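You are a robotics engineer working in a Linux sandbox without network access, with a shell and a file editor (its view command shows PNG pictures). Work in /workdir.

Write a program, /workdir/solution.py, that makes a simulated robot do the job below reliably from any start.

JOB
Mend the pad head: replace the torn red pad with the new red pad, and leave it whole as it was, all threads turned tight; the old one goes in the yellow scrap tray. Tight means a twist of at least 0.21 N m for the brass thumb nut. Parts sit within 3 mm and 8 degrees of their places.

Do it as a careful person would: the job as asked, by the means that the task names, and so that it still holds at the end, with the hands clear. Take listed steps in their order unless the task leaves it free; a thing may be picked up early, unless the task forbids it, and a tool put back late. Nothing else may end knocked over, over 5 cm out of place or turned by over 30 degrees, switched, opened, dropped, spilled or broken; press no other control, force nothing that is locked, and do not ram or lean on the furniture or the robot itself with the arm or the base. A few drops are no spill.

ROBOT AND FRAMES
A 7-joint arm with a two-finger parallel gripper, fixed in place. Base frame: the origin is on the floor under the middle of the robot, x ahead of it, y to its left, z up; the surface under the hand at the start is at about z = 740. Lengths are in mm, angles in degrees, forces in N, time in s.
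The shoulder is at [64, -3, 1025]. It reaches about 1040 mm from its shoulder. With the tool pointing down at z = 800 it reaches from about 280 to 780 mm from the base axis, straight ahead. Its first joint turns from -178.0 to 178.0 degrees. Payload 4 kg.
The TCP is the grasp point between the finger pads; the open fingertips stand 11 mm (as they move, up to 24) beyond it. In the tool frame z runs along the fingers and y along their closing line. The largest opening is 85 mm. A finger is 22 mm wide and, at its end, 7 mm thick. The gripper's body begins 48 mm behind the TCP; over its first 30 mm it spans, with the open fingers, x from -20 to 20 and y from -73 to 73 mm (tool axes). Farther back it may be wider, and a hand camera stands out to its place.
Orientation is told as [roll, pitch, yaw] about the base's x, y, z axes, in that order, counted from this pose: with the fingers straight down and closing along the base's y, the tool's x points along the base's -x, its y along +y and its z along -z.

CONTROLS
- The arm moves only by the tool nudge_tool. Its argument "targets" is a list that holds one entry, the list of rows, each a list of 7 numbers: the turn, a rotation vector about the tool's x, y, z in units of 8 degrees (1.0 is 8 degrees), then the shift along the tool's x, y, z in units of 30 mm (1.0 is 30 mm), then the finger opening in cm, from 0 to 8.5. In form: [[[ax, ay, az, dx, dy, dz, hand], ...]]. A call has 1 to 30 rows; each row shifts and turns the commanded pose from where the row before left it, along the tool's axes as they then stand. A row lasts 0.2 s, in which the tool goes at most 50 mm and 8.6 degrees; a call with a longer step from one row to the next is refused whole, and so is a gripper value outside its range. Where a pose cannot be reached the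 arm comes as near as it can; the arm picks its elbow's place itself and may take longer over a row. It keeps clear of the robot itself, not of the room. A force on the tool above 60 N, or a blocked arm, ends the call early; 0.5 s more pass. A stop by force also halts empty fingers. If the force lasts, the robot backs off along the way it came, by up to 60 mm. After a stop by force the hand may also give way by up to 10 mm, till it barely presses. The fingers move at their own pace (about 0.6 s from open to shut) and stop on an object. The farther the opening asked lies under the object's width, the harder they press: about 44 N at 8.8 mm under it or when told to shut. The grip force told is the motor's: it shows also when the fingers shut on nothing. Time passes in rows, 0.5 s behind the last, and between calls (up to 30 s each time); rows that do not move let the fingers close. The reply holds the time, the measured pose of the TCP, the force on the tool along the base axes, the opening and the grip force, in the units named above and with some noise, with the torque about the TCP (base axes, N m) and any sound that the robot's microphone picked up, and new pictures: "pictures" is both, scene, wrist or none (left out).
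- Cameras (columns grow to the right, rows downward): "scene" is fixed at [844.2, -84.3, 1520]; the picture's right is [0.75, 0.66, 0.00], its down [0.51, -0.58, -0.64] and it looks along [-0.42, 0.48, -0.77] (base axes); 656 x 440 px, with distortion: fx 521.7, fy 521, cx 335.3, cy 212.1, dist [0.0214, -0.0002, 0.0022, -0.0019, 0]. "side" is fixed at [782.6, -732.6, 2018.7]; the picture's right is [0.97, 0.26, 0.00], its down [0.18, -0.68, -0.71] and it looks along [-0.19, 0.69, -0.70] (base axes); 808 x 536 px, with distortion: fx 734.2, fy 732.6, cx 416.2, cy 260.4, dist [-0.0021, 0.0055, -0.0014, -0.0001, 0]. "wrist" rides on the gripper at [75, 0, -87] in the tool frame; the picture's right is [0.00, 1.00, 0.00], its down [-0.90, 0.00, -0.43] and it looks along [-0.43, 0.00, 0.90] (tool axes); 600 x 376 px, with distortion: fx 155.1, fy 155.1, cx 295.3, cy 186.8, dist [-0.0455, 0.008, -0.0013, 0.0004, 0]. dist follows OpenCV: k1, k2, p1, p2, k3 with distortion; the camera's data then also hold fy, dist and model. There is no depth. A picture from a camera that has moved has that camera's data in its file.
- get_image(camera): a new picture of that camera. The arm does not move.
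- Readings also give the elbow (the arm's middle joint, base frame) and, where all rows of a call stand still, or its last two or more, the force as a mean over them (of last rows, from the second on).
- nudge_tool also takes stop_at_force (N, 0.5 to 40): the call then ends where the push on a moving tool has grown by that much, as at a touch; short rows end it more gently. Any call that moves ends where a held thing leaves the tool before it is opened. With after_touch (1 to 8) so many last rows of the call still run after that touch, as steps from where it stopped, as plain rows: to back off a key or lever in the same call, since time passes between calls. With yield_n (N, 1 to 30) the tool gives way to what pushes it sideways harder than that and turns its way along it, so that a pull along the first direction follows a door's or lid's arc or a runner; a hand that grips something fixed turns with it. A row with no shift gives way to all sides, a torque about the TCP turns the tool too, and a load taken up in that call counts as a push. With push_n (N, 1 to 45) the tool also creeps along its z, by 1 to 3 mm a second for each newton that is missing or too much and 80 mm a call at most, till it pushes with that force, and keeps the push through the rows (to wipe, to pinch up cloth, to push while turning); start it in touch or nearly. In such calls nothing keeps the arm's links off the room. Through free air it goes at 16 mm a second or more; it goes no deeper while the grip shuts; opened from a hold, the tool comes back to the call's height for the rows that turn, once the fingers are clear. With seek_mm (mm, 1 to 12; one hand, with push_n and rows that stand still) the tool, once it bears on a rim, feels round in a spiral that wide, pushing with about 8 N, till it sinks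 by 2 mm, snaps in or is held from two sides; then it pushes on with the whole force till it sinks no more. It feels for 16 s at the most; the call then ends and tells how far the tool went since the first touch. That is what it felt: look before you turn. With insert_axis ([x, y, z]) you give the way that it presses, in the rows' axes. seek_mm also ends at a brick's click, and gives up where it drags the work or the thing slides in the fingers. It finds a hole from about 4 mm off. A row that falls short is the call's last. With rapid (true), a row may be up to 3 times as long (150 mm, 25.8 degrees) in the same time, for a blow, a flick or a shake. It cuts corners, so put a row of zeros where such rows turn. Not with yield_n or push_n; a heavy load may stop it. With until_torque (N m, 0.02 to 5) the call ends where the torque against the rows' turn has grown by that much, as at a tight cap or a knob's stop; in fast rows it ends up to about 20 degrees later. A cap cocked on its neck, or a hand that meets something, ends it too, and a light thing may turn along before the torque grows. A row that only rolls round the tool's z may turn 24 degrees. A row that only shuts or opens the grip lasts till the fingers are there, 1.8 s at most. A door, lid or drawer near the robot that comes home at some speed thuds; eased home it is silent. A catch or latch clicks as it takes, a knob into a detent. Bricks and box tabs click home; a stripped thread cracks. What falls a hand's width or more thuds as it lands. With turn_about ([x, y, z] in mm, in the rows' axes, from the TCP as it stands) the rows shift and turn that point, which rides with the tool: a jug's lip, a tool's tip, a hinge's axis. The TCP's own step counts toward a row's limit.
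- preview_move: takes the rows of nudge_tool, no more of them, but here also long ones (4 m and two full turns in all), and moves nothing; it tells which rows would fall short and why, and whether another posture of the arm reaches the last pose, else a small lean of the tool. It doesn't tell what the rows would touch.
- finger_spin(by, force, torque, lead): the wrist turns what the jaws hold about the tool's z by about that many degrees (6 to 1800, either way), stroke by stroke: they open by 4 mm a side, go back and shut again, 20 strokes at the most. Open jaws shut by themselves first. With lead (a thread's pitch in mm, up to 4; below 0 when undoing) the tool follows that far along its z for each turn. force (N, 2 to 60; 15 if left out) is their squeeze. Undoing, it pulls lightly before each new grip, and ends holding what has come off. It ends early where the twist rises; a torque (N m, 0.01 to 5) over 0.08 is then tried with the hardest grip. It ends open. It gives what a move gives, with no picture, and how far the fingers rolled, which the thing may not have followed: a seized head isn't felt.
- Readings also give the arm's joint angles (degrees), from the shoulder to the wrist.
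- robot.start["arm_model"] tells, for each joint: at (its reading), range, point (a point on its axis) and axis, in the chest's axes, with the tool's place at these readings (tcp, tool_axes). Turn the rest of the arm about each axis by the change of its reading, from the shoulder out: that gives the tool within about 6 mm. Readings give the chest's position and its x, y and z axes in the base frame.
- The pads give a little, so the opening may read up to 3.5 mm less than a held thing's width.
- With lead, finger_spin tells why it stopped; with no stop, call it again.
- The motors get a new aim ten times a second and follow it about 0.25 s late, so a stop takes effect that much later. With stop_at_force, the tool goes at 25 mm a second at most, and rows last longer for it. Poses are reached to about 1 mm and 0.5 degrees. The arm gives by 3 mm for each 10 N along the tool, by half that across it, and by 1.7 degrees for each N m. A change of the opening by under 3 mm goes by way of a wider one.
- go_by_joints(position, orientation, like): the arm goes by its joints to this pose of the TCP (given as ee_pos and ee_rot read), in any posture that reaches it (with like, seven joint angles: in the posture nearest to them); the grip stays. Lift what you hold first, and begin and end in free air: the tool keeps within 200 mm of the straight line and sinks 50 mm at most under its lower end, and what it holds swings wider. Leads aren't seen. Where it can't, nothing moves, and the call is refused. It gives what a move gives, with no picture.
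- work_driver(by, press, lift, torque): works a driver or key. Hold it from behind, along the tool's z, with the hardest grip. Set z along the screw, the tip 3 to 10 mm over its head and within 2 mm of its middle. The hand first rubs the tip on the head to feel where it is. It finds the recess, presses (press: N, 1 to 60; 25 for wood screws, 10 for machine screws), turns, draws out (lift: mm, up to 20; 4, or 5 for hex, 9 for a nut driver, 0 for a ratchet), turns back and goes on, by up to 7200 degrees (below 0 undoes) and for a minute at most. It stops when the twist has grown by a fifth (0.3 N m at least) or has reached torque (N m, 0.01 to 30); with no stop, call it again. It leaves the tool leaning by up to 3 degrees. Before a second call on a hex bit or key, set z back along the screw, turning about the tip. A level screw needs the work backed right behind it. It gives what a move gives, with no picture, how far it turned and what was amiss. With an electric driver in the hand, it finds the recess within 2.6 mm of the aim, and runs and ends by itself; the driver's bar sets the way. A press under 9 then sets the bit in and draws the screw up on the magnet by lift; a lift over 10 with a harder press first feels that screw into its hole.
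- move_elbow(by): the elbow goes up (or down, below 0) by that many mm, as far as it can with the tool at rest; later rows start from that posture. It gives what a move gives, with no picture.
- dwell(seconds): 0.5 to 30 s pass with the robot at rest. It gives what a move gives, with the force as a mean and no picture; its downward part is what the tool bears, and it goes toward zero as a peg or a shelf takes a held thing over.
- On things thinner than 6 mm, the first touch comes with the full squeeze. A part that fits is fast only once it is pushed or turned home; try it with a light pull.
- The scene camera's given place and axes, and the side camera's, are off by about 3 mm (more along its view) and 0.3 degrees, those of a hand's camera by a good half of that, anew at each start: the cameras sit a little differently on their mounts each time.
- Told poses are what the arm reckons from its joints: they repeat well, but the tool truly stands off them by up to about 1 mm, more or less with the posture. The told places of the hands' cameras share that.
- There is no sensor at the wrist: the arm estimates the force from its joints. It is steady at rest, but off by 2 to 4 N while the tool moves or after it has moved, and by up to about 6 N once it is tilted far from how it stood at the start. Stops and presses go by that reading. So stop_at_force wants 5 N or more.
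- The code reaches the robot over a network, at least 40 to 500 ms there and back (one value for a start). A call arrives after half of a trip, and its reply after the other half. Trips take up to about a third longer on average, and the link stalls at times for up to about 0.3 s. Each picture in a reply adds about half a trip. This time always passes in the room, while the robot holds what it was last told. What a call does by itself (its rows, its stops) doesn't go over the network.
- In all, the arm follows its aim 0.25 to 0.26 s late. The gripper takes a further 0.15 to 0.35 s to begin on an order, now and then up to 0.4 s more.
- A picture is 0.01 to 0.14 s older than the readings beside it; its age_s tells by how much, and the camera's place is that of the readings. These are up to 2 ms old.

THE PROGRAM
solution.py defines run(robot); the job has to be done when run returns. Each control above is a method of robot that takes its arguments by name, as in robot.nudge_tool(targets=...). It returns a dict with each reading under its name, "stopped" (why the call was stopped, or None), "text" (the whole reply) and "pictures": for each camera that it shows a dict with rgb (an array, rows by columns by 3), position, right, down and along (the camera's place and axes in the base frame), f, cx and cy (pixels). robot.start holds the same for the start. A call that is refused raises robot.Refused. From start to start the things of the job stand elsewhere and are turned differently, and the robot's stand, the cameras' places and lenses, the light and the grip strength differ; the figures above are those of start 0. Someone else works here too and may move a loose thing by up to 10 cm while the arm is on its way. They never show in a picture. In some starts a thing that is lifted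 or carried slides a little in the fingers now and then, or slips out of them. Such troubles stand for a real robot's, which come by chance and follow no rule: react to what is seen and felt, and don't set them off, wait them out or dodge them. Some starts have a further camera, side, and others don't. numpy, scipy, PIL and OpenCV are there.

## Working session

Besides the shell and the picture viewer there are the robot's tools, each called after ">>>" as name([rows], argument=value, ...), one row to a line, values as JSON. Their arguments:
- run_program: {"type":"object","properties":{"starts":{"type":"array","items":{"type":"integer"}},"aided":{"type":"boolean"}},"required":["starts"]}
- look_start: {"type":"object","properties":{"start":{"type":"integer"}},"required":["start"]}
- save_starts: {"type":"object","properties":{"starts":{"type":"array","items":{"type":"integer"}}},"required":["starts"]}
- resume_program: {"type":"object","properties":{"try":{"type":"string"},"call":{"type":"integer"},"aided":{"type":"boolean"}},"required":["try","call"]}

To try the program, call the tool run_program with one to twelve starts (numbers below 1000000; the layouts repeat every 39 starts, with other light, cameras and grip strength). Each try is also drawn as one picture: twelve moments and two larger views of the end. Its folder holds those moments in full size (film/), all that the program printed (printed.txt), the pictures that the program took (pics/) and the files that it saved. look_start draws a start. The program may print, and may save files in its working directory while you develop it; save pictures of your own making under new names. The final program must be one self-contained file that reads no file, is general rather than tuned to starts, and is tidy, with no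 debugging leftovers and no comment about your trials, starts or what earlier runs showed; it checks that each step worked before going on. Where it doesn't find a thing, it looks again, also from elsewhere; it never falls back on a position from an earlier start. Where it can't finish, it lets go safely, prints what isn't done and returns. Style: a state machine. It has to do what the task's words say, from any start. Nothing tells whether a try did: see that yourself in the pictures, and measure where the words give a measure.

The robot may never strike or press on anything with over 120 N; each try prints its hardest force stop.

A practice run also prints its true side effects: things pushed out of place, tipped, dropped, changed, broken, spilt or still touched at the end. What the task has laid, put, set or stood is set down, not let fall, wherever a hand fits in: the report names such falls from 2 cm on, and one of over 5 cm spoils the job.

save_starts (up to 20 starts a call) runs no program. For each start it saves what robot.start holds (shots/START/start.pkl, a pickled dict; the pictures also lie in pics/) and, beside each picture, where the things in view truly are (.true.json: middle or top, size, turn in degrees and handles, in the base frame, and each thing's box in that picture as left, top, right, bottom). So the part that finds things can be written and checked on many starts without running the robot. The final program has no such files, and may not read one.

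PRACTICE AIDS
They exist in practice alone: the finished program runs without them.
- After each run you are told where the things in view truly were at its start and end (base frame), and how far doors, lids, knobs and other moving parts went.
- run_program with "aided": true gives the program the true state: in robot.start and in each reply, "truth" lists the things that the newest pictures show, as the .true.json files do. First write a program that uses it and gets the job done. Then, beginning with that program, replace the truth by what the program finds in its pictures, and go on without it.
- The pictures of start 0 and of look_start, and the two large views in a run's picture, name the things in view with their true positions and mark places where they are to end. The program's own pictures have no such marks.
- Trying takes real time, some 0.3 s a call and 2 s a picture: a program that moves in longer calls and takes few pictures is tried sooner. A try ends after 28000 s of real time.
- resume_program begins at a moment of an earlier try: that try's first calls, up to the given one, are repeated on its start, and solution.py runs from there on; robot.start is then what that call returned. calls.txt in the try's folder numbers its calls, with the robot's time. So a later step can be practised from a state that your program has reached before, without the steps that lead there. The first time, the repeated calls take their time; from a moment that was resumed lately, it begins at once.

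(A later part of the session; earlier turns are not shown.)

```bash
cd /workdir; for n in 150 220 314; do grep -n -B7 -A8 "^  #$n " runs/009_start0/log.txt | cut -c1-420; echo ------; done
```

```text
249-  #145 nudge2  t380.6 p[465.5, 466.7, 810.9] r[0.0, 0.2, -44.7] F[-0.5, -1.8, 1.2] Tz0.12 w73.9 g0.1 j3 -41.5 j7 64.3 
250-  #146 nudge4 {'stop_at_force': 8.0} t382.1 p[465.8, 466.8, 794.1] r[-0.1, -0.3, -45.2] F[-0.1, -1.1, 1.0] Tz0.03 w73.9 g0.0 j3 -40.6 j7 63.2 
251-  #147 nudge1  t383.1 p[466.1, 467.0, 794.6] r[0.0, -0.3, -45.2] F[-0.43, -0.93, 0.84] Tz0.0 w73.9 g0.0 j3 -40.6 j7 63.2 
252-  #148 nudge2  t384.2 p[465.4, 466.4, 792.6] r[0.0, -0.3, -45.2] F[-0.9, -0.6, 0.5] Tz-0.02 w73.9 g0.0 j3 -40.5 j7 63.1 
253-  #149 nudge2  t386.4 p[465.7, 466.8, 792.8] r[-0.3, 0.0, -45.2] F[-0.33, -1.21, 0.73] Tz-0.07 w56.0 g34.4 j3 -40.7 j7 63.6 
254-      T clamp plate [466.0, 466.0, 777.0] yaw -45.0 tilt 1 z [771.0, 783.0]
255-== LIFT clamp plate call 149 t 386.4 cpu 16
256:  #150 nudge13 {'stop_at_force': 16} t389.6 p[466.1, 466.7, 824.0] r[-0.4, 0.1, -45.2] F[-0.5, -0.5, -0.2] Tz-0.14 w47.6 g0.1 j3 -41.4 j7 64.7 stopped in row 12: the held thing left the tool; the commanded pose is now the measured one
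257-!! LIFT: the clamp plate slipped out of the fingers
258-== RECOVER clamp plate call 150 t 389.6 cpu 16
259-  #151 nudge2  t391.1 p[466.0, 466.7, 823.8] r[-0.4, 0.1, -45.2] F[0.04, -0.84, 0.16] Tz-0.1 w67.6 g0.0 j3 -41.4 j7 64.7 
260-  #152 nudge7 {'stop_at_force': 16} t393.2 p[466.3, 467.2, 853.3] r[-0.3, 0.1, -45.2] F[0.7, -0.8, 0.0] Tz-0.18 w67.6 g0.1 j3 -42.0 j7 65.7 
261-== LOCATE clamp plate call 152 t 393.2 cpu 16
262-  #153 nudge9  t395.8 p[547.7, 385.0, 876.0] r[0.2, 0.1, -45.1] F[-0.7, -0.81, 0.38] Tz-0.06 w85.3 g0.0 j3 -42.4 j7 77.2 
263-  #154 nudge1 {'pictures': 'wrist'} t396.7 p[547.7, 385.0, 876.2] r[0.2, 0.1, -45.1] F[-0.85, -0.38, 0.1] Tz-0.07 w85.3 g0.0 j3 -42.4 j7 77.2 
264-  #155 nudge8  t399.3 p[459.3, 374.5, 875.7] r[0.2, 0.1, -45.1] F[0.56, 0.38, 1.25] Tz-0.01 w85.3 g0.0 j3 -44.6 j7 66.5 
------
425-      T new red pad [312.0, 650.0, 762.0] yaw -170.0 tilt 0 z [740.0, 783.0]
426-  #218 nudge1 {'pictures': 'wrist'} t513.9 p[310.5, 649.6, 766.9] r[0.1, -0.2, 9.8] F[0.18, -1.31, 0.79] Tz-0.02 w42.0 g27.6 j3 -43.2 j7 106.6 
427-    fit PAD n1 sup 0.99 step [-0.07 -0.46  0.    0.    0.    0.52] -> [310.7  649.74 740.4   10.21   0.     0.  ]
428-== LIFT new pad call 218 t 513.9 cpu 27
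429-  #219 nudge6 {'stop_at_force': 16} t516.0 p[310.4, 649.7, 783.3] r[0.1, -0.3, 9.8] F[0.0, -2.1, -1.0] Tz-0.16 w42.0 g27.7 j3 -43.3 j7 107.0 
430-      T new red pad [312.0, 650.0, 778.0] yaw -170.0 tilt 0 z [756.0, 799.0]
431-== FIT new pad call 219 t 516.0 cpu 27
432:  #220 nudge19  t520.4 p[466.7, 465.3, 850.3] r[0.2, -0.1, -45.6] F[-0.3, 0.2, -0.1] Tz-0.09 w34.8 g0.0 j3 -37.6 j7 66.7 stopped in row 17: the held thing left the tool; the commanded pose is now the measured one
433-      T new red pad [465.0, 466.0, 791.0] yaw 168.0 tilt 23 z [761.0, 821.0]
434-!! FIT: the new pad slipped out of the fingers
435-== RECOVER new pad call 220 t 520.4 cpu 28
436-  #221 nudge2  t521.9 p[466.5, 465.5, 850.1] r[0.2, -0.1, -45.5] F[-0.42, 0.04, -0.04] Tz-0.09 w54.8 g0.2 j3 -37.6 j7 66.7 
437-  #222 nudge7 {'stop_at_force': 16} t524.1 p[466.3, 465.5, 880.7] r[0.3, -0.1, -45.5] F[0.1, -1.5, -0.3] Tz-0.11 w54.8 g0.1 j3 -38.1 j7 67.7 
438-== LOCATE new pad call 222 t 524.1 cpu 28
439-  #223 nudge9  t526.6 p[547.8, 383.8, 887.3] r[0.3, 0.0, -45.0] F[0.67, -1.86, 0.52] Tz-0.16 w84.7 g0.1 j3 -38.4 j7 79.4 
440-  #224 nudge1 {'pictures': 'wrist'} t527.6 p[547.8, 383.8, 887.3] r[0.3, 0.0, -45.0] F[0.8, -2.09, 0.53] Tz-0.16 w84.7 g0.0 j3 -38.4 j7 79.4 
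------
622-  #309 nudge5 {'stop_at_force': 8.0} t680.5 p[628.7, 345.9, 768.9] r[0.0, 0.0, -59.3] F[1.1, -0.8, 0.7] Tz0.04 w48.4 g0.0 j3 -30.6 j7 75.4 
623-  #310 nudge1  t681.4 p[628.7, 345.9, 769.1] r[0.1, 0.0, -59.3] F[1.02, -0.3, 0.7] Tz-0.02 w48.4 g0.1 j3 -30.6 j7 75.4 
624-  #311 nudge2  t682.5 p[628.5, 345.8, 766.7] r[0.1, 0.0, -59.3] F[1.1, -1.6, 0.6] Tz-0.02 w48.4 g0.1 j3 -30.6 j7 75.3 
625-  #312 nudge2  t684.1 p[628.6, 345.7, 767.1] r[0.1, 0.0, -59.4] F[1.4, -1.58, 0.61] Tz-0.04 w29.3 g34.7 j3 -30.6 j7 75.3 
626-  #313 nudge1 {'pictures': 'wrist'} t685.0 p[628.6, 345.7, 767.1] r[0.1, 0.0, -59.4] F[1.45, -1.53, 0.47] Tz-0.04 w29.3 g34.5 j3 -30.6 j7 75.3 
627-    fit NUT n1 sup 0.98 step [-0.03 -0.58  0.    0.    0.    0.3 ] -> [628.16 345.35 740.4  -44.05   0.     0.  ]
628-== LIFT thumb nut call 313 t 685.0 cpu 34
629:  #314 nudge7 {'stop_at_force': 16} t687.4 p[629.3, 345.6, 786.5] r[0.1, 0.0, -59.3] F[-0.1, -2.1, -0.4] Tz-0.12 w29.3 g0.1 j3 -30.9 j7 75.8 
630-      T brass thumb nut [627.0, 344.0, 748.0] yaw 16.0 tilt 0 z [740.0, 756.0]
631-!! LIFT: the thumb nut slipped out of the fingers
632-== RECOVER thumb nut call 314 t 687.4 cpu 34
633-  #315 nudge2  t688.9 p[629.3, 345.6, 786.4] r[0.1, 0.0, -59.4] F[-0.17, -2.07, -0.46] Tz-0.12 w49.3 g0.0 j3 -30.8 j7 75.8 
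634-  #316 nudge7 {'stop_at_force': 16} t691.0 p[628.7, 346.0, 816.7] r[0.2, 0.0, -59.4] F[0.1, -1.7, 0.7] Tz-0.19 w49.3 g0.0 j3 -31.2 j7 76.3 
635-== LOCATE thumb nut call 316 t 691.0 cpu 34
636-  #317 nudge10  t693.8 p[710.4, 264.1, 854.7] r[0.0, 0.0, -44.9] F[-1.33, -0.95, -0.28] Tz-0.08 w85.3 g0.1 j3 -32.6 j7 105.4 
637-  #318 nudge1 {'pictures': 'wrist'} t694.9 p[710.4, 264.1, 854.6] r[0.0, 0.0, -44.9] F[-1.74, -0.38, -0.2] Tz-0.07 w85.3 g0.1 j3 -32.6 j7 105.4 
------
```

```bash
cd /workdir; sed -n '/^== PICK new pad call 2[2-9]/,$p' runs/009_start0/log.txt | grep -v quality | cut -c1-260 | grep -v 'fit PAD n3' | sed -n 1,150p
```

```text
== PICK new pad call 228 t 534.5 cpu 31
    grasp Grip(width=42, tips=3.7, squeeze=7, squares=True) [ 2.83  0.   27.57  0.   10.    0.  ] open 60
  #229 nudge10  t541.2 p[454.8, 474.7, 849.4] r[-6.6, -12.3, -13.1] F[1.8, -1.2, 0.3] Tz0.06 w60.0 g0.1 j3 -36.6 j7 87.6 
  #230 nudge1 {'pictures': 'wrist'} t542.1 p[454.9, 474.6, 849.4] r[-6.6, -12.3, -13.1] F[1.51, -1.51, 0.09] Tz0.05 w60.0 g0.1 j3 -36.6 j7 87.6 
    fit PAD n1 sup 1.00 step [-0.05 -0.09  0.   -0.   -0.   -0.85] -> [471.45 461.81 771.56 -12.9  -22.22  -6.57]
  #231 nudge2  t543.4 p[455.4, 474.5, 843.8] r[-6.0, -12.2, -14.1] F[-0.1, 0.3, -0.1] Tz0.02 w60.0 g0.2 j3 -36.4 j7 86.4 
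  #232 nudge11 {'stop_at_force': 8.0} t546.3 p[465.6, 467.2, 800.4] r[-6.0, -12.2, -14.1] F[0.5, 0.5, 1.1] Tz0.1 w60.0 g0.1 j3 -35.0 j7 85.4 
  #233 nudge1  t547.3 p[465.5, 467.3, 800.7] r[-5.9, -12.2, -14.1] F[0.38, 0.53, 0.84] Tz0.06 w60.0 g0.0 j3 -35.0 j7 85.3 
  #234 nudge2  t548.4 p[464.5, 466.6, 798.2] r[-6.2, -12.6, -14.0] F[0.1, -0.5, 0.5] Tz0.11 w60.0 g0.2 j3 -34.7 j7 84.9 
  #235 nudge2  t550.0 p[464.5, 466.4, 798.2] r[-6.3, -12.6, -14.0] F[-0.25, -0.99, 0.33] Tz0.11 w42.0 g26.9 j3 -34.7 j7 84.9 
      T new red pad [464.0, 466.0, 791.0] yaw 167.0 tilt 23 z [761.0, 821.0]
== LIFT new pad call 235 t 550.0 cpu 31
  #236 nudge6 {'stop_at_force': 16} t552.0 p[464.7, 466.7, 815.3] r[-6.2, -12.7, -14.0] F[0.7, 0.6, -1.0] Tz-0.09 w42.0 g26.5 j3 -35.1 j7 85.8 
      T new red pad [465.0, 466.0, 808.0] yaw 167.0 tilt 23 z [778.0, 838.0]
== PARK new pad call 236 t 552.0 cpu 31
  #237 nudge1 {'pictures': 'wrist'} t552.9 p[464.5, 466.6, 814.8] r[-6.2, -12.6, -14.0] F[0.7, 0.07, -1.2] Tz-0.07 w42.0 g26.2 j3 -35.1 j7 85.8 
      T new red pad [464.0, 466.0, 808.0] yaw 167.0 tilt 23 z [778.0, 838.0]
    fit PAD n1 sup 0.95 step [-1.48 -0.35 -2.33  0.55  8.    1.15] -> [470.83 461.58 785.48 -12.63 -14.15  -6.  ]
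    SLID new pad [-1.48 -0.35 -2.33  0.55  8.    1.15]
  #238 nudge12  t556.6 p[558.6, 501.8, 818.8] r[-0.7, 1.4, -45.1] F[-0.8, -1.7, 0.7] Tz0.05 w42.0 g26.7 j3 -35.9 j7 82.7 
      T new red pad [557.0, 503.0, 812.0] yaw 135.0 tilt 8 z [787.0, 836.0]
  #239 nudge1 {'pictures': 'wrist'} t557.5 p[558.5, 502.0, 819.1] r[-0.6, 1.4, -45.1] F[-0.53, -1.43, 0.24] Tz0.03 w42.0 g27.0 j3 -35.9 j7 82.7 
      T new red pad [557.0, 503.0, 812.0] yaw 135.0 tilt 8 z [788.0, 837.0]
    fit PAD n1 sup 1.00 step [ 0.04 -0.4   0.1   0.13 -0.41 -0.7 ] -> [558.01 501.39 788.79 -44.62  -0.68   0.06]
  #240 nudge1 {'pictures': 'wrist'} t558.6 p[558.5, 502.0, 819.0] r[-0.6, 1.4, -45.1] F[-0.46, -1.37, 0.13] Tz0.03 w42.0 g26.8 j3 -35.9 j7 82.7 
  #241 get_image {'camera': 'scene'}
  #242 get_image {'camera': 'side'}
  #243 nudge2  t561.0 p[557.8, 502.0, 793.1] r[-0.7, 1.5, -45.1] F[1.1, -0.9, -0.7] Tz0.0 w42.0 g26.2 j3 -35.5 j7 81.9 
      T new red pad [557.0, 503.0, 786.0] yaw 135.0 tilt 8 z [762.0, 811.0]
  #244 nudge4 {'stop_at_force': 8.0} t562.5 p[558.3, 501.9, 776.3] r[-0.7, 1.4, -45.1] F[0.4, -0.5, 0.2] Tz0.06 w42.0 g27.2 j3 -35.2 j7 81.7 
      T new red pad [557.0, 503.0, 769.0] yaw 135.0 tilt 8 z [745.0, 794.0]
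  #245 nudge14 {'stop_at_force': 6} t564.7 p[558.1, 502.2, 771.2] r[-0.6, 1.4, -45.1] F[0.2, -0.3, 2.6] Tz0.03 w42.0 g27.1 j3 -35.1 j7 81.6 stopped in row 8: the force on the tool changed by as much as was asked; the commanded pose now lies on the row's line, 
      T new red pad [557.0, 503.0, 764.0] yaw 135.0 tilt 8 z [740.0, 789.0]
  #246 nudge2  t566.2 p[558.1, 502.2, 771.2] r[-0.6, 1.4, -45.1] F[0.38, 0.03, 1.8] Tz0.01 w56.0 g0.2 j3 -35.1 j7 81.6 
      T new red pad [559.0, 501.0, 761.0] yaw 135.0 tilt 0 z [740.0, 783.0]
  #247 nudge6  t568.2 p[558.8, 501.9, 821.9] r[-0.6, 1.4, -45.1] F[-0.1, -1.2, -0.3] Tz-0.02 w56.0 g0.0 j3 -35.0 j7 83.0 
== PICK new pad call 247 t 568.2 cpu 32
    grasp Grip(width=42, tips=3.7, squeeze=7, squares=True) [ 0.  0. 26.  0.  0.  0.] open 60
  #248 nudge6  t570.4 p[557.5, 501.5, 819.0] r[-0.2, -0.1, -44.1] F[0.2, -0.8, -0.3] Tz0.05 w60.0 g0.1 j3 -34.4 j7 82.5 
  #249 nudge1 {'pictures': 'wrist'} t571.3 p[557.6, 501.7, 819.4] r[-0.2, -0.1, -44.1] F[0.33, -0.97, -0.08] Tz0.04 w60.0 g0.0 j3 -34.4 j7 82.5 
    fit PAD n1 sup 1.00 step [ 0.76 -0.5   0.    0.    0.   -0.8 ] -> [558.06 501.01 740.4  -44.73   0.     0.  ]
  #250 nudge2  t572.6 p[558.4, 501.3, 814.0] r[0.3, -0.1, -44.6] F[0.4, 0.3, 0.4] Tz-0.07 w60.0 g0.1 j3 -34.3 j7 81.4 
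  #251 nudge11 {'stop_at_force': 8.0} t575.5 p[557.8, 500.7, 768.1] r[-0.2, -0.1, -44.6] F[0.8, -1.0, 0.9] Tz0.01 w60.0 g0.0 j3 -33.5 j7 80.8 
  #252 nudge1  t576.5 p[557.7, 500.8, 769.0] r[-0.2, -0.1, -44.6] F[0.77, -0.91, 0.12] Tz-0.03 w60.0 g0.1 j3 -33.5 j7 80.8 
  #253 nudge2  t577.6 p[558.4, 501.3, 766.1] r[-0.2, -0.1, -44.6] F[0.4, -2.5, 0.3] Tz-0.06 w60.0 g0.0 j3 -33.4 j7 80.9 
  #254 nudge2  t580.0 p[558.4, 501.3, 766.2] r[-0.1, -0.2, -45.1] F[0.19, -1.8, 0.27] Tz-0.08 w42.0 g26.1 j3 -33.3 j7 80.4 
      T new red pad [559.0, 501.0, 762.0] yaw 135.0 tilt 0 z [740.0, 783.0]
  #255 nudge1 {'pictures': 'wrist'} t581.0 p[558.4, 501.3, 766.2] r[-0.1, -0.2, -45.1] F[-0.03, -1.69, 0.38] Tz-0.07 w42.0 g27.0 j3 -33.3 j7 80.4 
    fit PAD n1 sup 0.99 step [ 0.39 -0.5   0.    0.    0.   -0.17] -> [557.99 500.38 740.4  -44.89   0.     0.  ]
== LIFT new pad call 255 t 581.0 cpu 33
  #256 nudge6 {'stop_at_force': 16} t583.1 p[557.9, 501.4, 783.8] r[-0.1, -0.2, -45.1] F[-1.2, -0.8, 1.2] Tz-0.15 w42.0 g26.1 j3 -33.4 j7 80.7 
      T new red pad [559.0, 501.0, 779.0] yaw 135.0 tilt 0 z [758.0, 801.0]
== FIT new pad call 256 t 583.1 cpu 33
  #257 nudge13  t586.5 p[466.3, 468.1, 807.6] r[-0.2, -0.2, -45.1] F[-1.7, 0.1, 0.1] Tz0.01 w42.0 g26.3 j3 -35.4 j7 66.7 
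      T new red pad [467.0, 468.0, 803.0] yaw 135.0 tilt 0 z [781.0, 825.0]
  #258 nudge1 {'pictures': 'wrist'} t587.5 p[466.4, 468.2, 807.8] r[-0.2, -0.2, -45.1] F[-1.72, -0.11, -0.03] Tz-0.01 w42.0 g26.0 j3 -35.4 j7 66.7 
      T new red pad [467.0, 468.0, 803.0] yaw 135.0 tilt 0 z [782.0, 825.0]
    fit PAD n1 sup 0.95 step [-0.23  0.16 -0.94  0.04  1.63 -0.15] -> [465.91 467.53 781.06 -45.04   1.63  -0.06]
  #259 nudge2  t588.8 p[466.4, 467.1, 805.0] r[-0.1, -0.2, -45.1] F[-1.6, -1.1, -1.3] Tz-0.05 w42.0 g26.1 j3 -35.3 j7 66.6 
      T new red pad [467.0, 467.0, 800.0] yaw 135.0 tilt 0 z [779.0, 822.0]
  #260 nudge2 {'stop_at_force': 8.0} t589.9 p[466.1, 467.9, 798.4] r[-0.2, -0.2, -45.1] F[-1.0, -0.8, -0.3] Tz0.11 w42.0 g25.7 j3 -35.1 j7 66.4 
      T new red pad [467.0, 467.0, 794.0] yaw 135.0 tilt 0 z [772.0, 815.0]
  #261 nudge2  t591.0 p[466.3, 467.7, 798.2] r[-0.2, -0.2, -45.1] F[-0.7, -0.6, 0.3] Tz0.09 w42.0 g26.5 j3 -35.1 j7 66.4 
      T new red pad [467.0, 467.0, 793.0] yaw 135.0 tilt 0 z [772.0, 815.0]
  #262 nudge2  t592.1 p[466.2, 467.7, 795.6] r[-0.2, -0.2, -45.6] F[0.5, -0.7, 0.5] Tz0.08 w42.0 g26.2 j3 -34.9 j7 65.9 
      T new red pad [467.0, 467.0, 791.0] yaw 135.0 tilt 0 z [769.0, 812.0]
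  #263 nudge2  t593.3 p[466.3, 467.7, 795.0] r[0.4, -0.2, -45.1] F[1.2, -1.6, -0.3] Tz0.06 w42.0 g25.8 j3 -34.9 j7 66.0 
      T new red pad [467.0, 467.0, 790.0] yaw 135.0 tilt 0 z [768.0, 812.0]
  #264 nudge2  t594.4 p[466.1, 467.8, 793.3] r[-0.2, -0.2, -45.1] F[0.4, -1.3, -0.2] Tz0.07 w42.0 g26.1 j3 -35.0 j7 66.3 
      T new red pad [467.0, 467.0, 789.0] yaw 135.0 tilt 0 z [767.0, 810.0]
  #265 nudge2  t595.5 p[466.2, 467.7, 793.4] r[-0.2, -0.2, -45.1] F[0.1, -1.2, -0.1] Tz0.06 w42.0 g25.9 j3 -35.0 j7 66.3 
  #266 nudge7 {'stop_at_force': 5} t597.9 p[466.2, 467.6, 790.7] r[-0.2, -0.2, -45.1] F[1.0, -1.3, 0.8] Tz0.04 w42.0 g26.2 j3 -34.8 j7 66.2 stopped in row 7: the force on the tool changed by as much as was asked; the commanded pose now lies on the row's line, 
      T new red pad [467.0, 467.0, 786.0] yaw 135.0 tilt 0 z [764.0, 807.0]
  #267 nudge1  t598.8 p[466.2, 467.6, 790.6] r[-0.2, -0.2, -45.1] F[0.75, -1.37, 0.55] Tz0.04 w42.0 g26.2 j3 -34.8 j7 66.2 
      T new red pad [467.0, 467.0, 786.0] yaw 135.0 tilt 0 z [764.0, 808.0]
  #268 nudge3 {'push_n': 8, 'seek_mm': 3} t610.3 p[465.8, 468.1, 788.1] r[-0.2, -0.4, -45.0] F[-0.85, -2.06, 7.69] Tz0.02 w42.0 g26.4 j3 -34.3 j7 66.4 the tool went since the first touch: [-0.1, 0.5, -2.2] | stopped in row 3: it sank and bears again, or is hel
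      T new red pad [467.0, 467.0, 784.0] yaw 135.0 tilt 0 z [762.0, 805.0]
      T white printing pad [501.0, 433.0, 783.0] yaw -45.0 tilt 0 z [762.0, 805.0]
  #269 nudge1  t611.2 p[465.9, 468.1, 788.1] r[-0.2, -0.4, -45.0] F[-0.73, -2.64, 1.7] Tz0.02 w42.0 g26.5 j3 -34.3 j7 66.3 
      T new red pad [467.0, 468.0, 784.0] yaw 135.0 tilt 0 z [762.0, 805.0]
  #270 nudge2  t612.7 p[465.9, 468.2, 788.2] r[-0.1, -0.4, -45.0] F[-0.25, -2.04, 1.61] Tz0.01 w56.3 g0.1 j3 -34.3 j7 66.3 
      T new red pad [467.0, 468.0, 783.0] yaw 135.0 tilt 0 z [762.0, 805.0]
  #271 nudge6  t614.6 p[466.1, 468.5, 839.3] r[-0.1, -0.4, -45.0] F[0.2, -2.0, 0.1] Tz-0.08 w56.3 g0.1 j3 -35.4 j7 67.8 
== CHECK new pad call 271 t 614.6 cpu 33
  #272 nudge9  t617.2 p[547.3, 385.5, 856.2] r[0.0, 0.1, -44.9] F[-0.67, -0.77, -0.48] Tz0.0 w85.3 g0.0 j3 -36.1 j7 79.3 
  #273 nudge1 {'pictures': 'wrist'} t618.1 p[547.3, 385.5, 856.3] r[0.0, 0.1, -44.9] F[-0.4, -1.16, -0.32] Tz0.0 w85.3 g0.1 j3 -36.1 j7 79.3 
  #274 nudge8  t620.6 p[459.1, 374.8, 855.9] r[0.0, 0.1, -44.9] F[-1.68, -0.82, 0.07] Tz-0.01 w85.3 g0.0 j3 -36.9 j7 69.9 
  #275 nudge1 {'pictures': 'wrist'} t621.6 p[459.2, 374.8, 855.8] r[0.0, 0.1, -44.9] F[-1.36, -1.04, 0.05] Tz-0.01 w85.3 g0.0 j3 -36.9 j7 69.9 
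  #276 nudge8  t624.1 p[466.0, 467.2, 856.0] r[0.0, 0.1, -44.9] F[-0.6, -0.68, 0.05] Tz-0.01 w85.3 g0.1 j3 -35.1 j7 69.0 
  #277 nudge1 {'pictures': 'wrist'} t625.0 p[466.1, 467.2, 856.2] r[0.0, 0.1, -44.9] F[-0.78, -0.24, -0.51] Tz-0.02 w85.3 g0.1 j3 -35.1 j7 69.0 
== NEXT clamp plate call 277 t 625.0 cpu 33
== PICK clamp plate call 277 t 625.0 cpu 33
    grasp Grip(width=56, tips=1.5, squeeze=8, squares=True) [ 0.   0.  21.3  0.   0.   0. ] open 74
  #278 nudge9  t628.4 p[388.1, 388.2, 785.6] r[-0.1, 0.1, -44.9] F[-0.4, -1.6, 1.0] Tz0.07 w74.5 g0.0 j3 -34.1 j7 57.8 
  #279 nudge1 {'pictures': 'wrist'} t629.3 p[388.2, 388.2, 785.9] r[0.0, 0.1, -44.9] F[-0.36, -1.49, 0.87] Tz0.05 w74.5 g0.1 j3 -34.1 j7 57.8 
    fit PLATE n1 sup 0.99 step [0.61 0.05 0.   0.   0.   0.08] -> [388.56 388.08 740.4  -44.86   0.     0.  ]
  #280 nudge2  t630.6 p[388.5, 388.5, 780.0] r[0.0, 0.1, -44.9] F[0.3, -0.8, 0.8] Tz0.05 w74.5 g0.0 j3 -33.7 j7 57.6 
  #281 nudge4 {'stop_at_force': 8.0} t632.2 p[388.8, 388.1, 763.6] r[-0.1, 0.1, -44.9] F[1.0, 0.8, 1.6] Tz-0.02 w73.9 g0.1 j3 -32.7 j7 56.9 
  #282 nudge1  t633.1 p[389.1, 388.1, 764.1] r[0.0, 0.1, -44.9] F[1.06, 0.98, 1.29] Tz-0.04 w74.5 g0.0 j3 -32.7 j7 56.9 
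  #283 nudge2  t634.2 p[388.7, 388.3, 761.3] r[0.0, -0.4, -44.9] F[0.1, 0.7, -0.2] Tz-0.08 w74.5 g0.0 j3 -32.2 j7 56.4 
  #284 nudge2  t635.8 p[388.4, 387.8, 761.7] r[0.0, -0.4, -44.9] F[1.05, 0.72, -0.22] Tz-0.08 w56.0 g35.0 j3 -32.2 j7 56.3 
  #285 nudge1 {'pictures': 'wrist'} t636.7 p[388.3, 388.0, 761.7] r[0.0, -0.5, -44.9] F[0.54, -0.46, 0.04] Tz-0.06 w56.0 g35.0 j3 -32.1 j7 56.2 
    fit PLATE n1 sup 1.00 step [-0.06 -0.85  0.    0.    0.   -0.04] -> [387.92 387.52 740.4  -44.89   0.     0.  ]
== LIFT clamp plate call 285 t 636.7 cpu 33
  #286 nudge13 {'stop_at_force': 16} t640.2 p[388.3, 387.9, 797.7] r[0.0, -0.4, -44.9] F[-0.5, -1.3, -4.1] Tz-0.15 w56.0 g34.7 j3 -34.3 j7 58.1 
      T clamp plate [389.0, 388.0, 782.0] yaw -45.0 tilt 0 z [776.0, 788.0]
== FIT clamp plate call 286 t 640.2 cpu 33
  #287 nudge12  t643.4 p[466.2, 467.3, 836.8] r[0.1, -0.8, -45.0] F[0.26, -1.58, -3.62] Tz0.01 w56.0 g34.9 j3 -34.6 j7 67.6 
      T clamp plate [467.0, 467.0, 821.0] yaw -45.0 tilt 0 z [814.0, 828.0]
  #288 nudge1 {'pictures': 'wrist'} t644.3 p[466.3, 467.3, 836.9] r[0.2, -0.8, -45.0] F[-0.76, -2.03, -3.47] Tz0.01 w56.0 g35.2 j3 -34.6 j7 67.6 
    fit PLATE n1 sup 0.93 step [-0.35 -0.16 -0.25  0.07 -0.13  0.02] -> [465.69 466.93 815.35 -44.97  -0.43   0.27]
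  #289 nudge2  t645.6 p[465.9, 467.6, 833.3] r[-0.2, -0.5, -44.9] F[-0.5, -1.0, -3.0] Tz0.05 w56.0 g34.8 j3 -34.7 j7 67.9 
      T clamp plate [466.0, 467.0, 817.0] yaw -45.0 tilt 0 z [811.0, 824.0]
  #290 nudge3 {'stop_at_force': 8.0} t647.0 p[466.5, 466.9, 822.5] r[-0.2, -0.5, -44.9] F[0.7, -0.8, -2.4] Tz0.04 w56.0 g34.6 j3 -34.4 j7 67.7 
      T clamp plate [467.0, 467.0, 807.0] yaw -45.0 tilt 0 z [801.0, 813.0]
  #291 nudge2  t648.1 p[466.6, 466.9, 822.0] r[-0.2, -0.5, -44.9] F[1.0, -1.2, -1.7] Tz0.02 w56.0 g34.3 j3 -34.4 j7 67.7 
      T clamp plate [467.0, 467.0, 806.0] yaw -45.0 tilt 0 z [800.0, 813.0]
  #292 nudge2  t649.2 p[466.2, 467.0, 820.2] r[0.3, -0.5, -44.9] F[1.3, 1.0, -2.1] Tz-0.07 w56.0 g34.8 j3 -34.3 j7 67.3 
      T clamp plate [467.0, 467.0, 805.0] yaw -45.0 tilt 0 z [798.0, 811.0]
  #293 nudge2  t650.3 p[466.2, 467.4, 817.9] r[-0.2, -0.5, -44.9] F[0.9, 0.8, -1.8] Tz-0.05 w56.0 g34.9 j3 -34.3 j7 67.6 
      T clamp plate [466.0, 467.0, 802.0] yaw -45.0 tilt 0 z [796.0, 808.0]
  #294 nudge8 {'stop_at_force': 5} t652.7 p[466.1, 467.3, 811.7] r[-0.2, -0.5, -44.9] F[-0.3, -0.7, -0.9] Tz0.06 w56.0 g35.2 j3 -34.1 j7 67.4 
      T clamp plate [466.0, 467.0, 796.0] yaw -45.0 tilt 0 z [790.0, 802.0]
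  #295 nudge19 {'stop_at_force': 6} t657.3 p[467.0, 467.5, 793.0] r[-0.2, -0.5, -44.9] F[0.6, -0.5, -0.7] Tz0.12 w56.0 g34.6 j3 -33.4 j7 67.0 stopped in row 19: the force on the tool changed by as much as was asked; the commanded pose now lies on the row's lin
  #296 nudge1  t658.3 p[467.1, 467.7, 793.0] r[-0.2, -0.5, -44.9] F[0.04, -0.33, -1.28] Tz0.09 w56.0 g34.9 j3 -33.5 j7 67.1 
  #297 nudge1  t659.2 p[467.1, 467.7, 793.0] r[-0.2, -0.5, -44.9] F[-0.27, -0.23, -1.37] Tz0.11 w56.0 g34.9 j3 -33.5 j7 67.1 
  #298 nudge2  t660.7 p[466.0, 467.1, 793.0] r[0.3, -0.5, -44.9] F[0.2, -0.65, 1.06] Tz0.05 w70.5 g0.0 j3 -33.4 j7 66.6 
      T new red pad [467.0, 467.0, 783.0] yaw 135.0 tilt 0 z [762.0, 805.0]
  #299 nudge3  t662.0 p[466.5, 467.3, 813.0] r[0.4, -0.5, -44.9] F[0.9, -0.2, -0.4] Tz-0.01 w70.5 g0.2 j3 -33.9 j7 67.2 
== CHECK clamp plate call 299 t 662.0 cpu 34
  #300 nudge10  t664.8 p[547.1, 385.2, 860.5] r[0.1, -0.1, -45.1] F[-0.58, -2.08, -0.32] Tz0.02 w85.3 g0.0 j3 -35.2 j7 79.5 
  #301 nudge1 {'pictures': 'wrist'} t665.8 p[547.1, 385.2, 860.7] r[0.1, -0.1, -45.1] F[-0.78, -1.49, -0.2] Tz0.0 w85.3 g0.2 j3 -35.2 j7 79.5 
  #302 nudge8  t668.3 p[459.1, 374.9, 860.5] r[0.1, -0.1, -45.1] F[0.5, -0.67, 1.23] Tz-0.05 w85.3 g0.1 j3 -36.0 j7 70.2 
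  #303 nudge1 {'pictures': 'wrist'} t669.2 p[458.7, 374.5, 860.1] r[0.1, -0.1, -45.1] F[1.49, -1.09, 0.65] Tz-0.04 w85.3 g0.1 j3 -36.0 j7 70.2 
  #304 nudge8  t671.7 p[466.0, 466.7, 860.7] r[0.1, -0.1, -45.1] F[-1.49, -1.57, 0.15] Tz-0.01 w85.3 g0.1 j3 -34.3 j7 69.1 
  #305 nudge1 {'pictures': 'wrist'} t672.6 p[466.0, 466.7, 860.9] r[0.1, -0.1, -45.1] F[-1.9, -2.42, 0.18] Tz-0.02 w85.3 g0.0 j3 -34.3 j7 69.1 
    fit PLATE n3 sup 0.83 step [-0.23  0.28 -0.49  1.35 -0.09  0.1 ] -> [465.91 467.07 770.91 -44.87  -0.09   1.35]
== NEXT thumb nut call 305 t 672.6 cpu 34
== PICK thumb nut call 305 t 672.6 cpu 34
    grasp Grip(width=30, tips=3.5, squeeze=9, squares=True) [  0.    0.   26.9 -15.    0.    0. ] open 48
  #306 nudge12  t676.5 p[628.4, 346.1, 793.5] r[0.1, 0.0, -59.9] F[-1.2, -0.3, 1.5] Tz0.0 w48.4 g0.1 j3 -31.1 j7 75.2 
  #307 nudge1 {'pictures': 'wrist'} t677.4 p[628.2, 346.3, 793.9] r[0.1, 0.0, -59.8] F[-1.29, -0.44, 1.92] Tz-0.01 w48.4 g0.1 j3 -31.1 j7 75.2 
    fit NUT n1 sup 1.00 step [ 1.1  -0.26  0.    0.    0.    0.47] -> [628.6  345.74 740.4  -44.36   0.     0.  ]
  #308 nudge2  t678.8 p[628.2, 345.5, 787.7] r[0.1, 0.0, -59.9] F[-0.1, -0.8, 1.8] Tz0.01 w48.4 g0.0 j3 -31.0 j7 75.1 
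  #309 nudge5 {'stop_at_force': 8.0} t680.5 p[628.7, 345.9, 768.9] r[0.0, 0.0, -59.3] F[1.1, -0.8, 0.7] Tz0.04 w48.4 g0.0 j3 -30.6 j7 75.4 
  #310 nudge1  t681.4 p[628.7, 345.9, 769.1] r[0.1, 0.0, -59.3] F[1.02, -0.3, 0.7] Tz-0.02 w48.4 g0.1 j3 -30.6 j7 75.4 
  #311 nudge2  t682.5 p[628.5, 345.8, 766.7] r[0.1, 0.0, -59.3] F[1.1, -1.6, 0.6] Tz-0.02 w48.4 g0.1 j3 -30.6 j7 75.3 
  #312 nudge2  t684.1 p[628.6, 345.7, 767.1] r[0.1, 0.0, -59.4] F[1.4, -1.58, 0.61] Tz-0.04 w29.3 g34.7 j3 -30.6 j7 75.3 
  #313 nudge1 {'pictures': 'wrist'} t685.0 p[628.6, 345.7, 767.1] r[0.1, 0.0, -59.4] F[1.45, -1.53, 0.47] Tz-0.04 w29.3 g34.5 j3 -30.6 j7 75.3 
    fit NUT n1 sup 0.98 step [-0.03 -0.58  0.    0.    0.    0.3 ] -> [628.16 345.35 740.4  -44.05   0.     0.  ]
```

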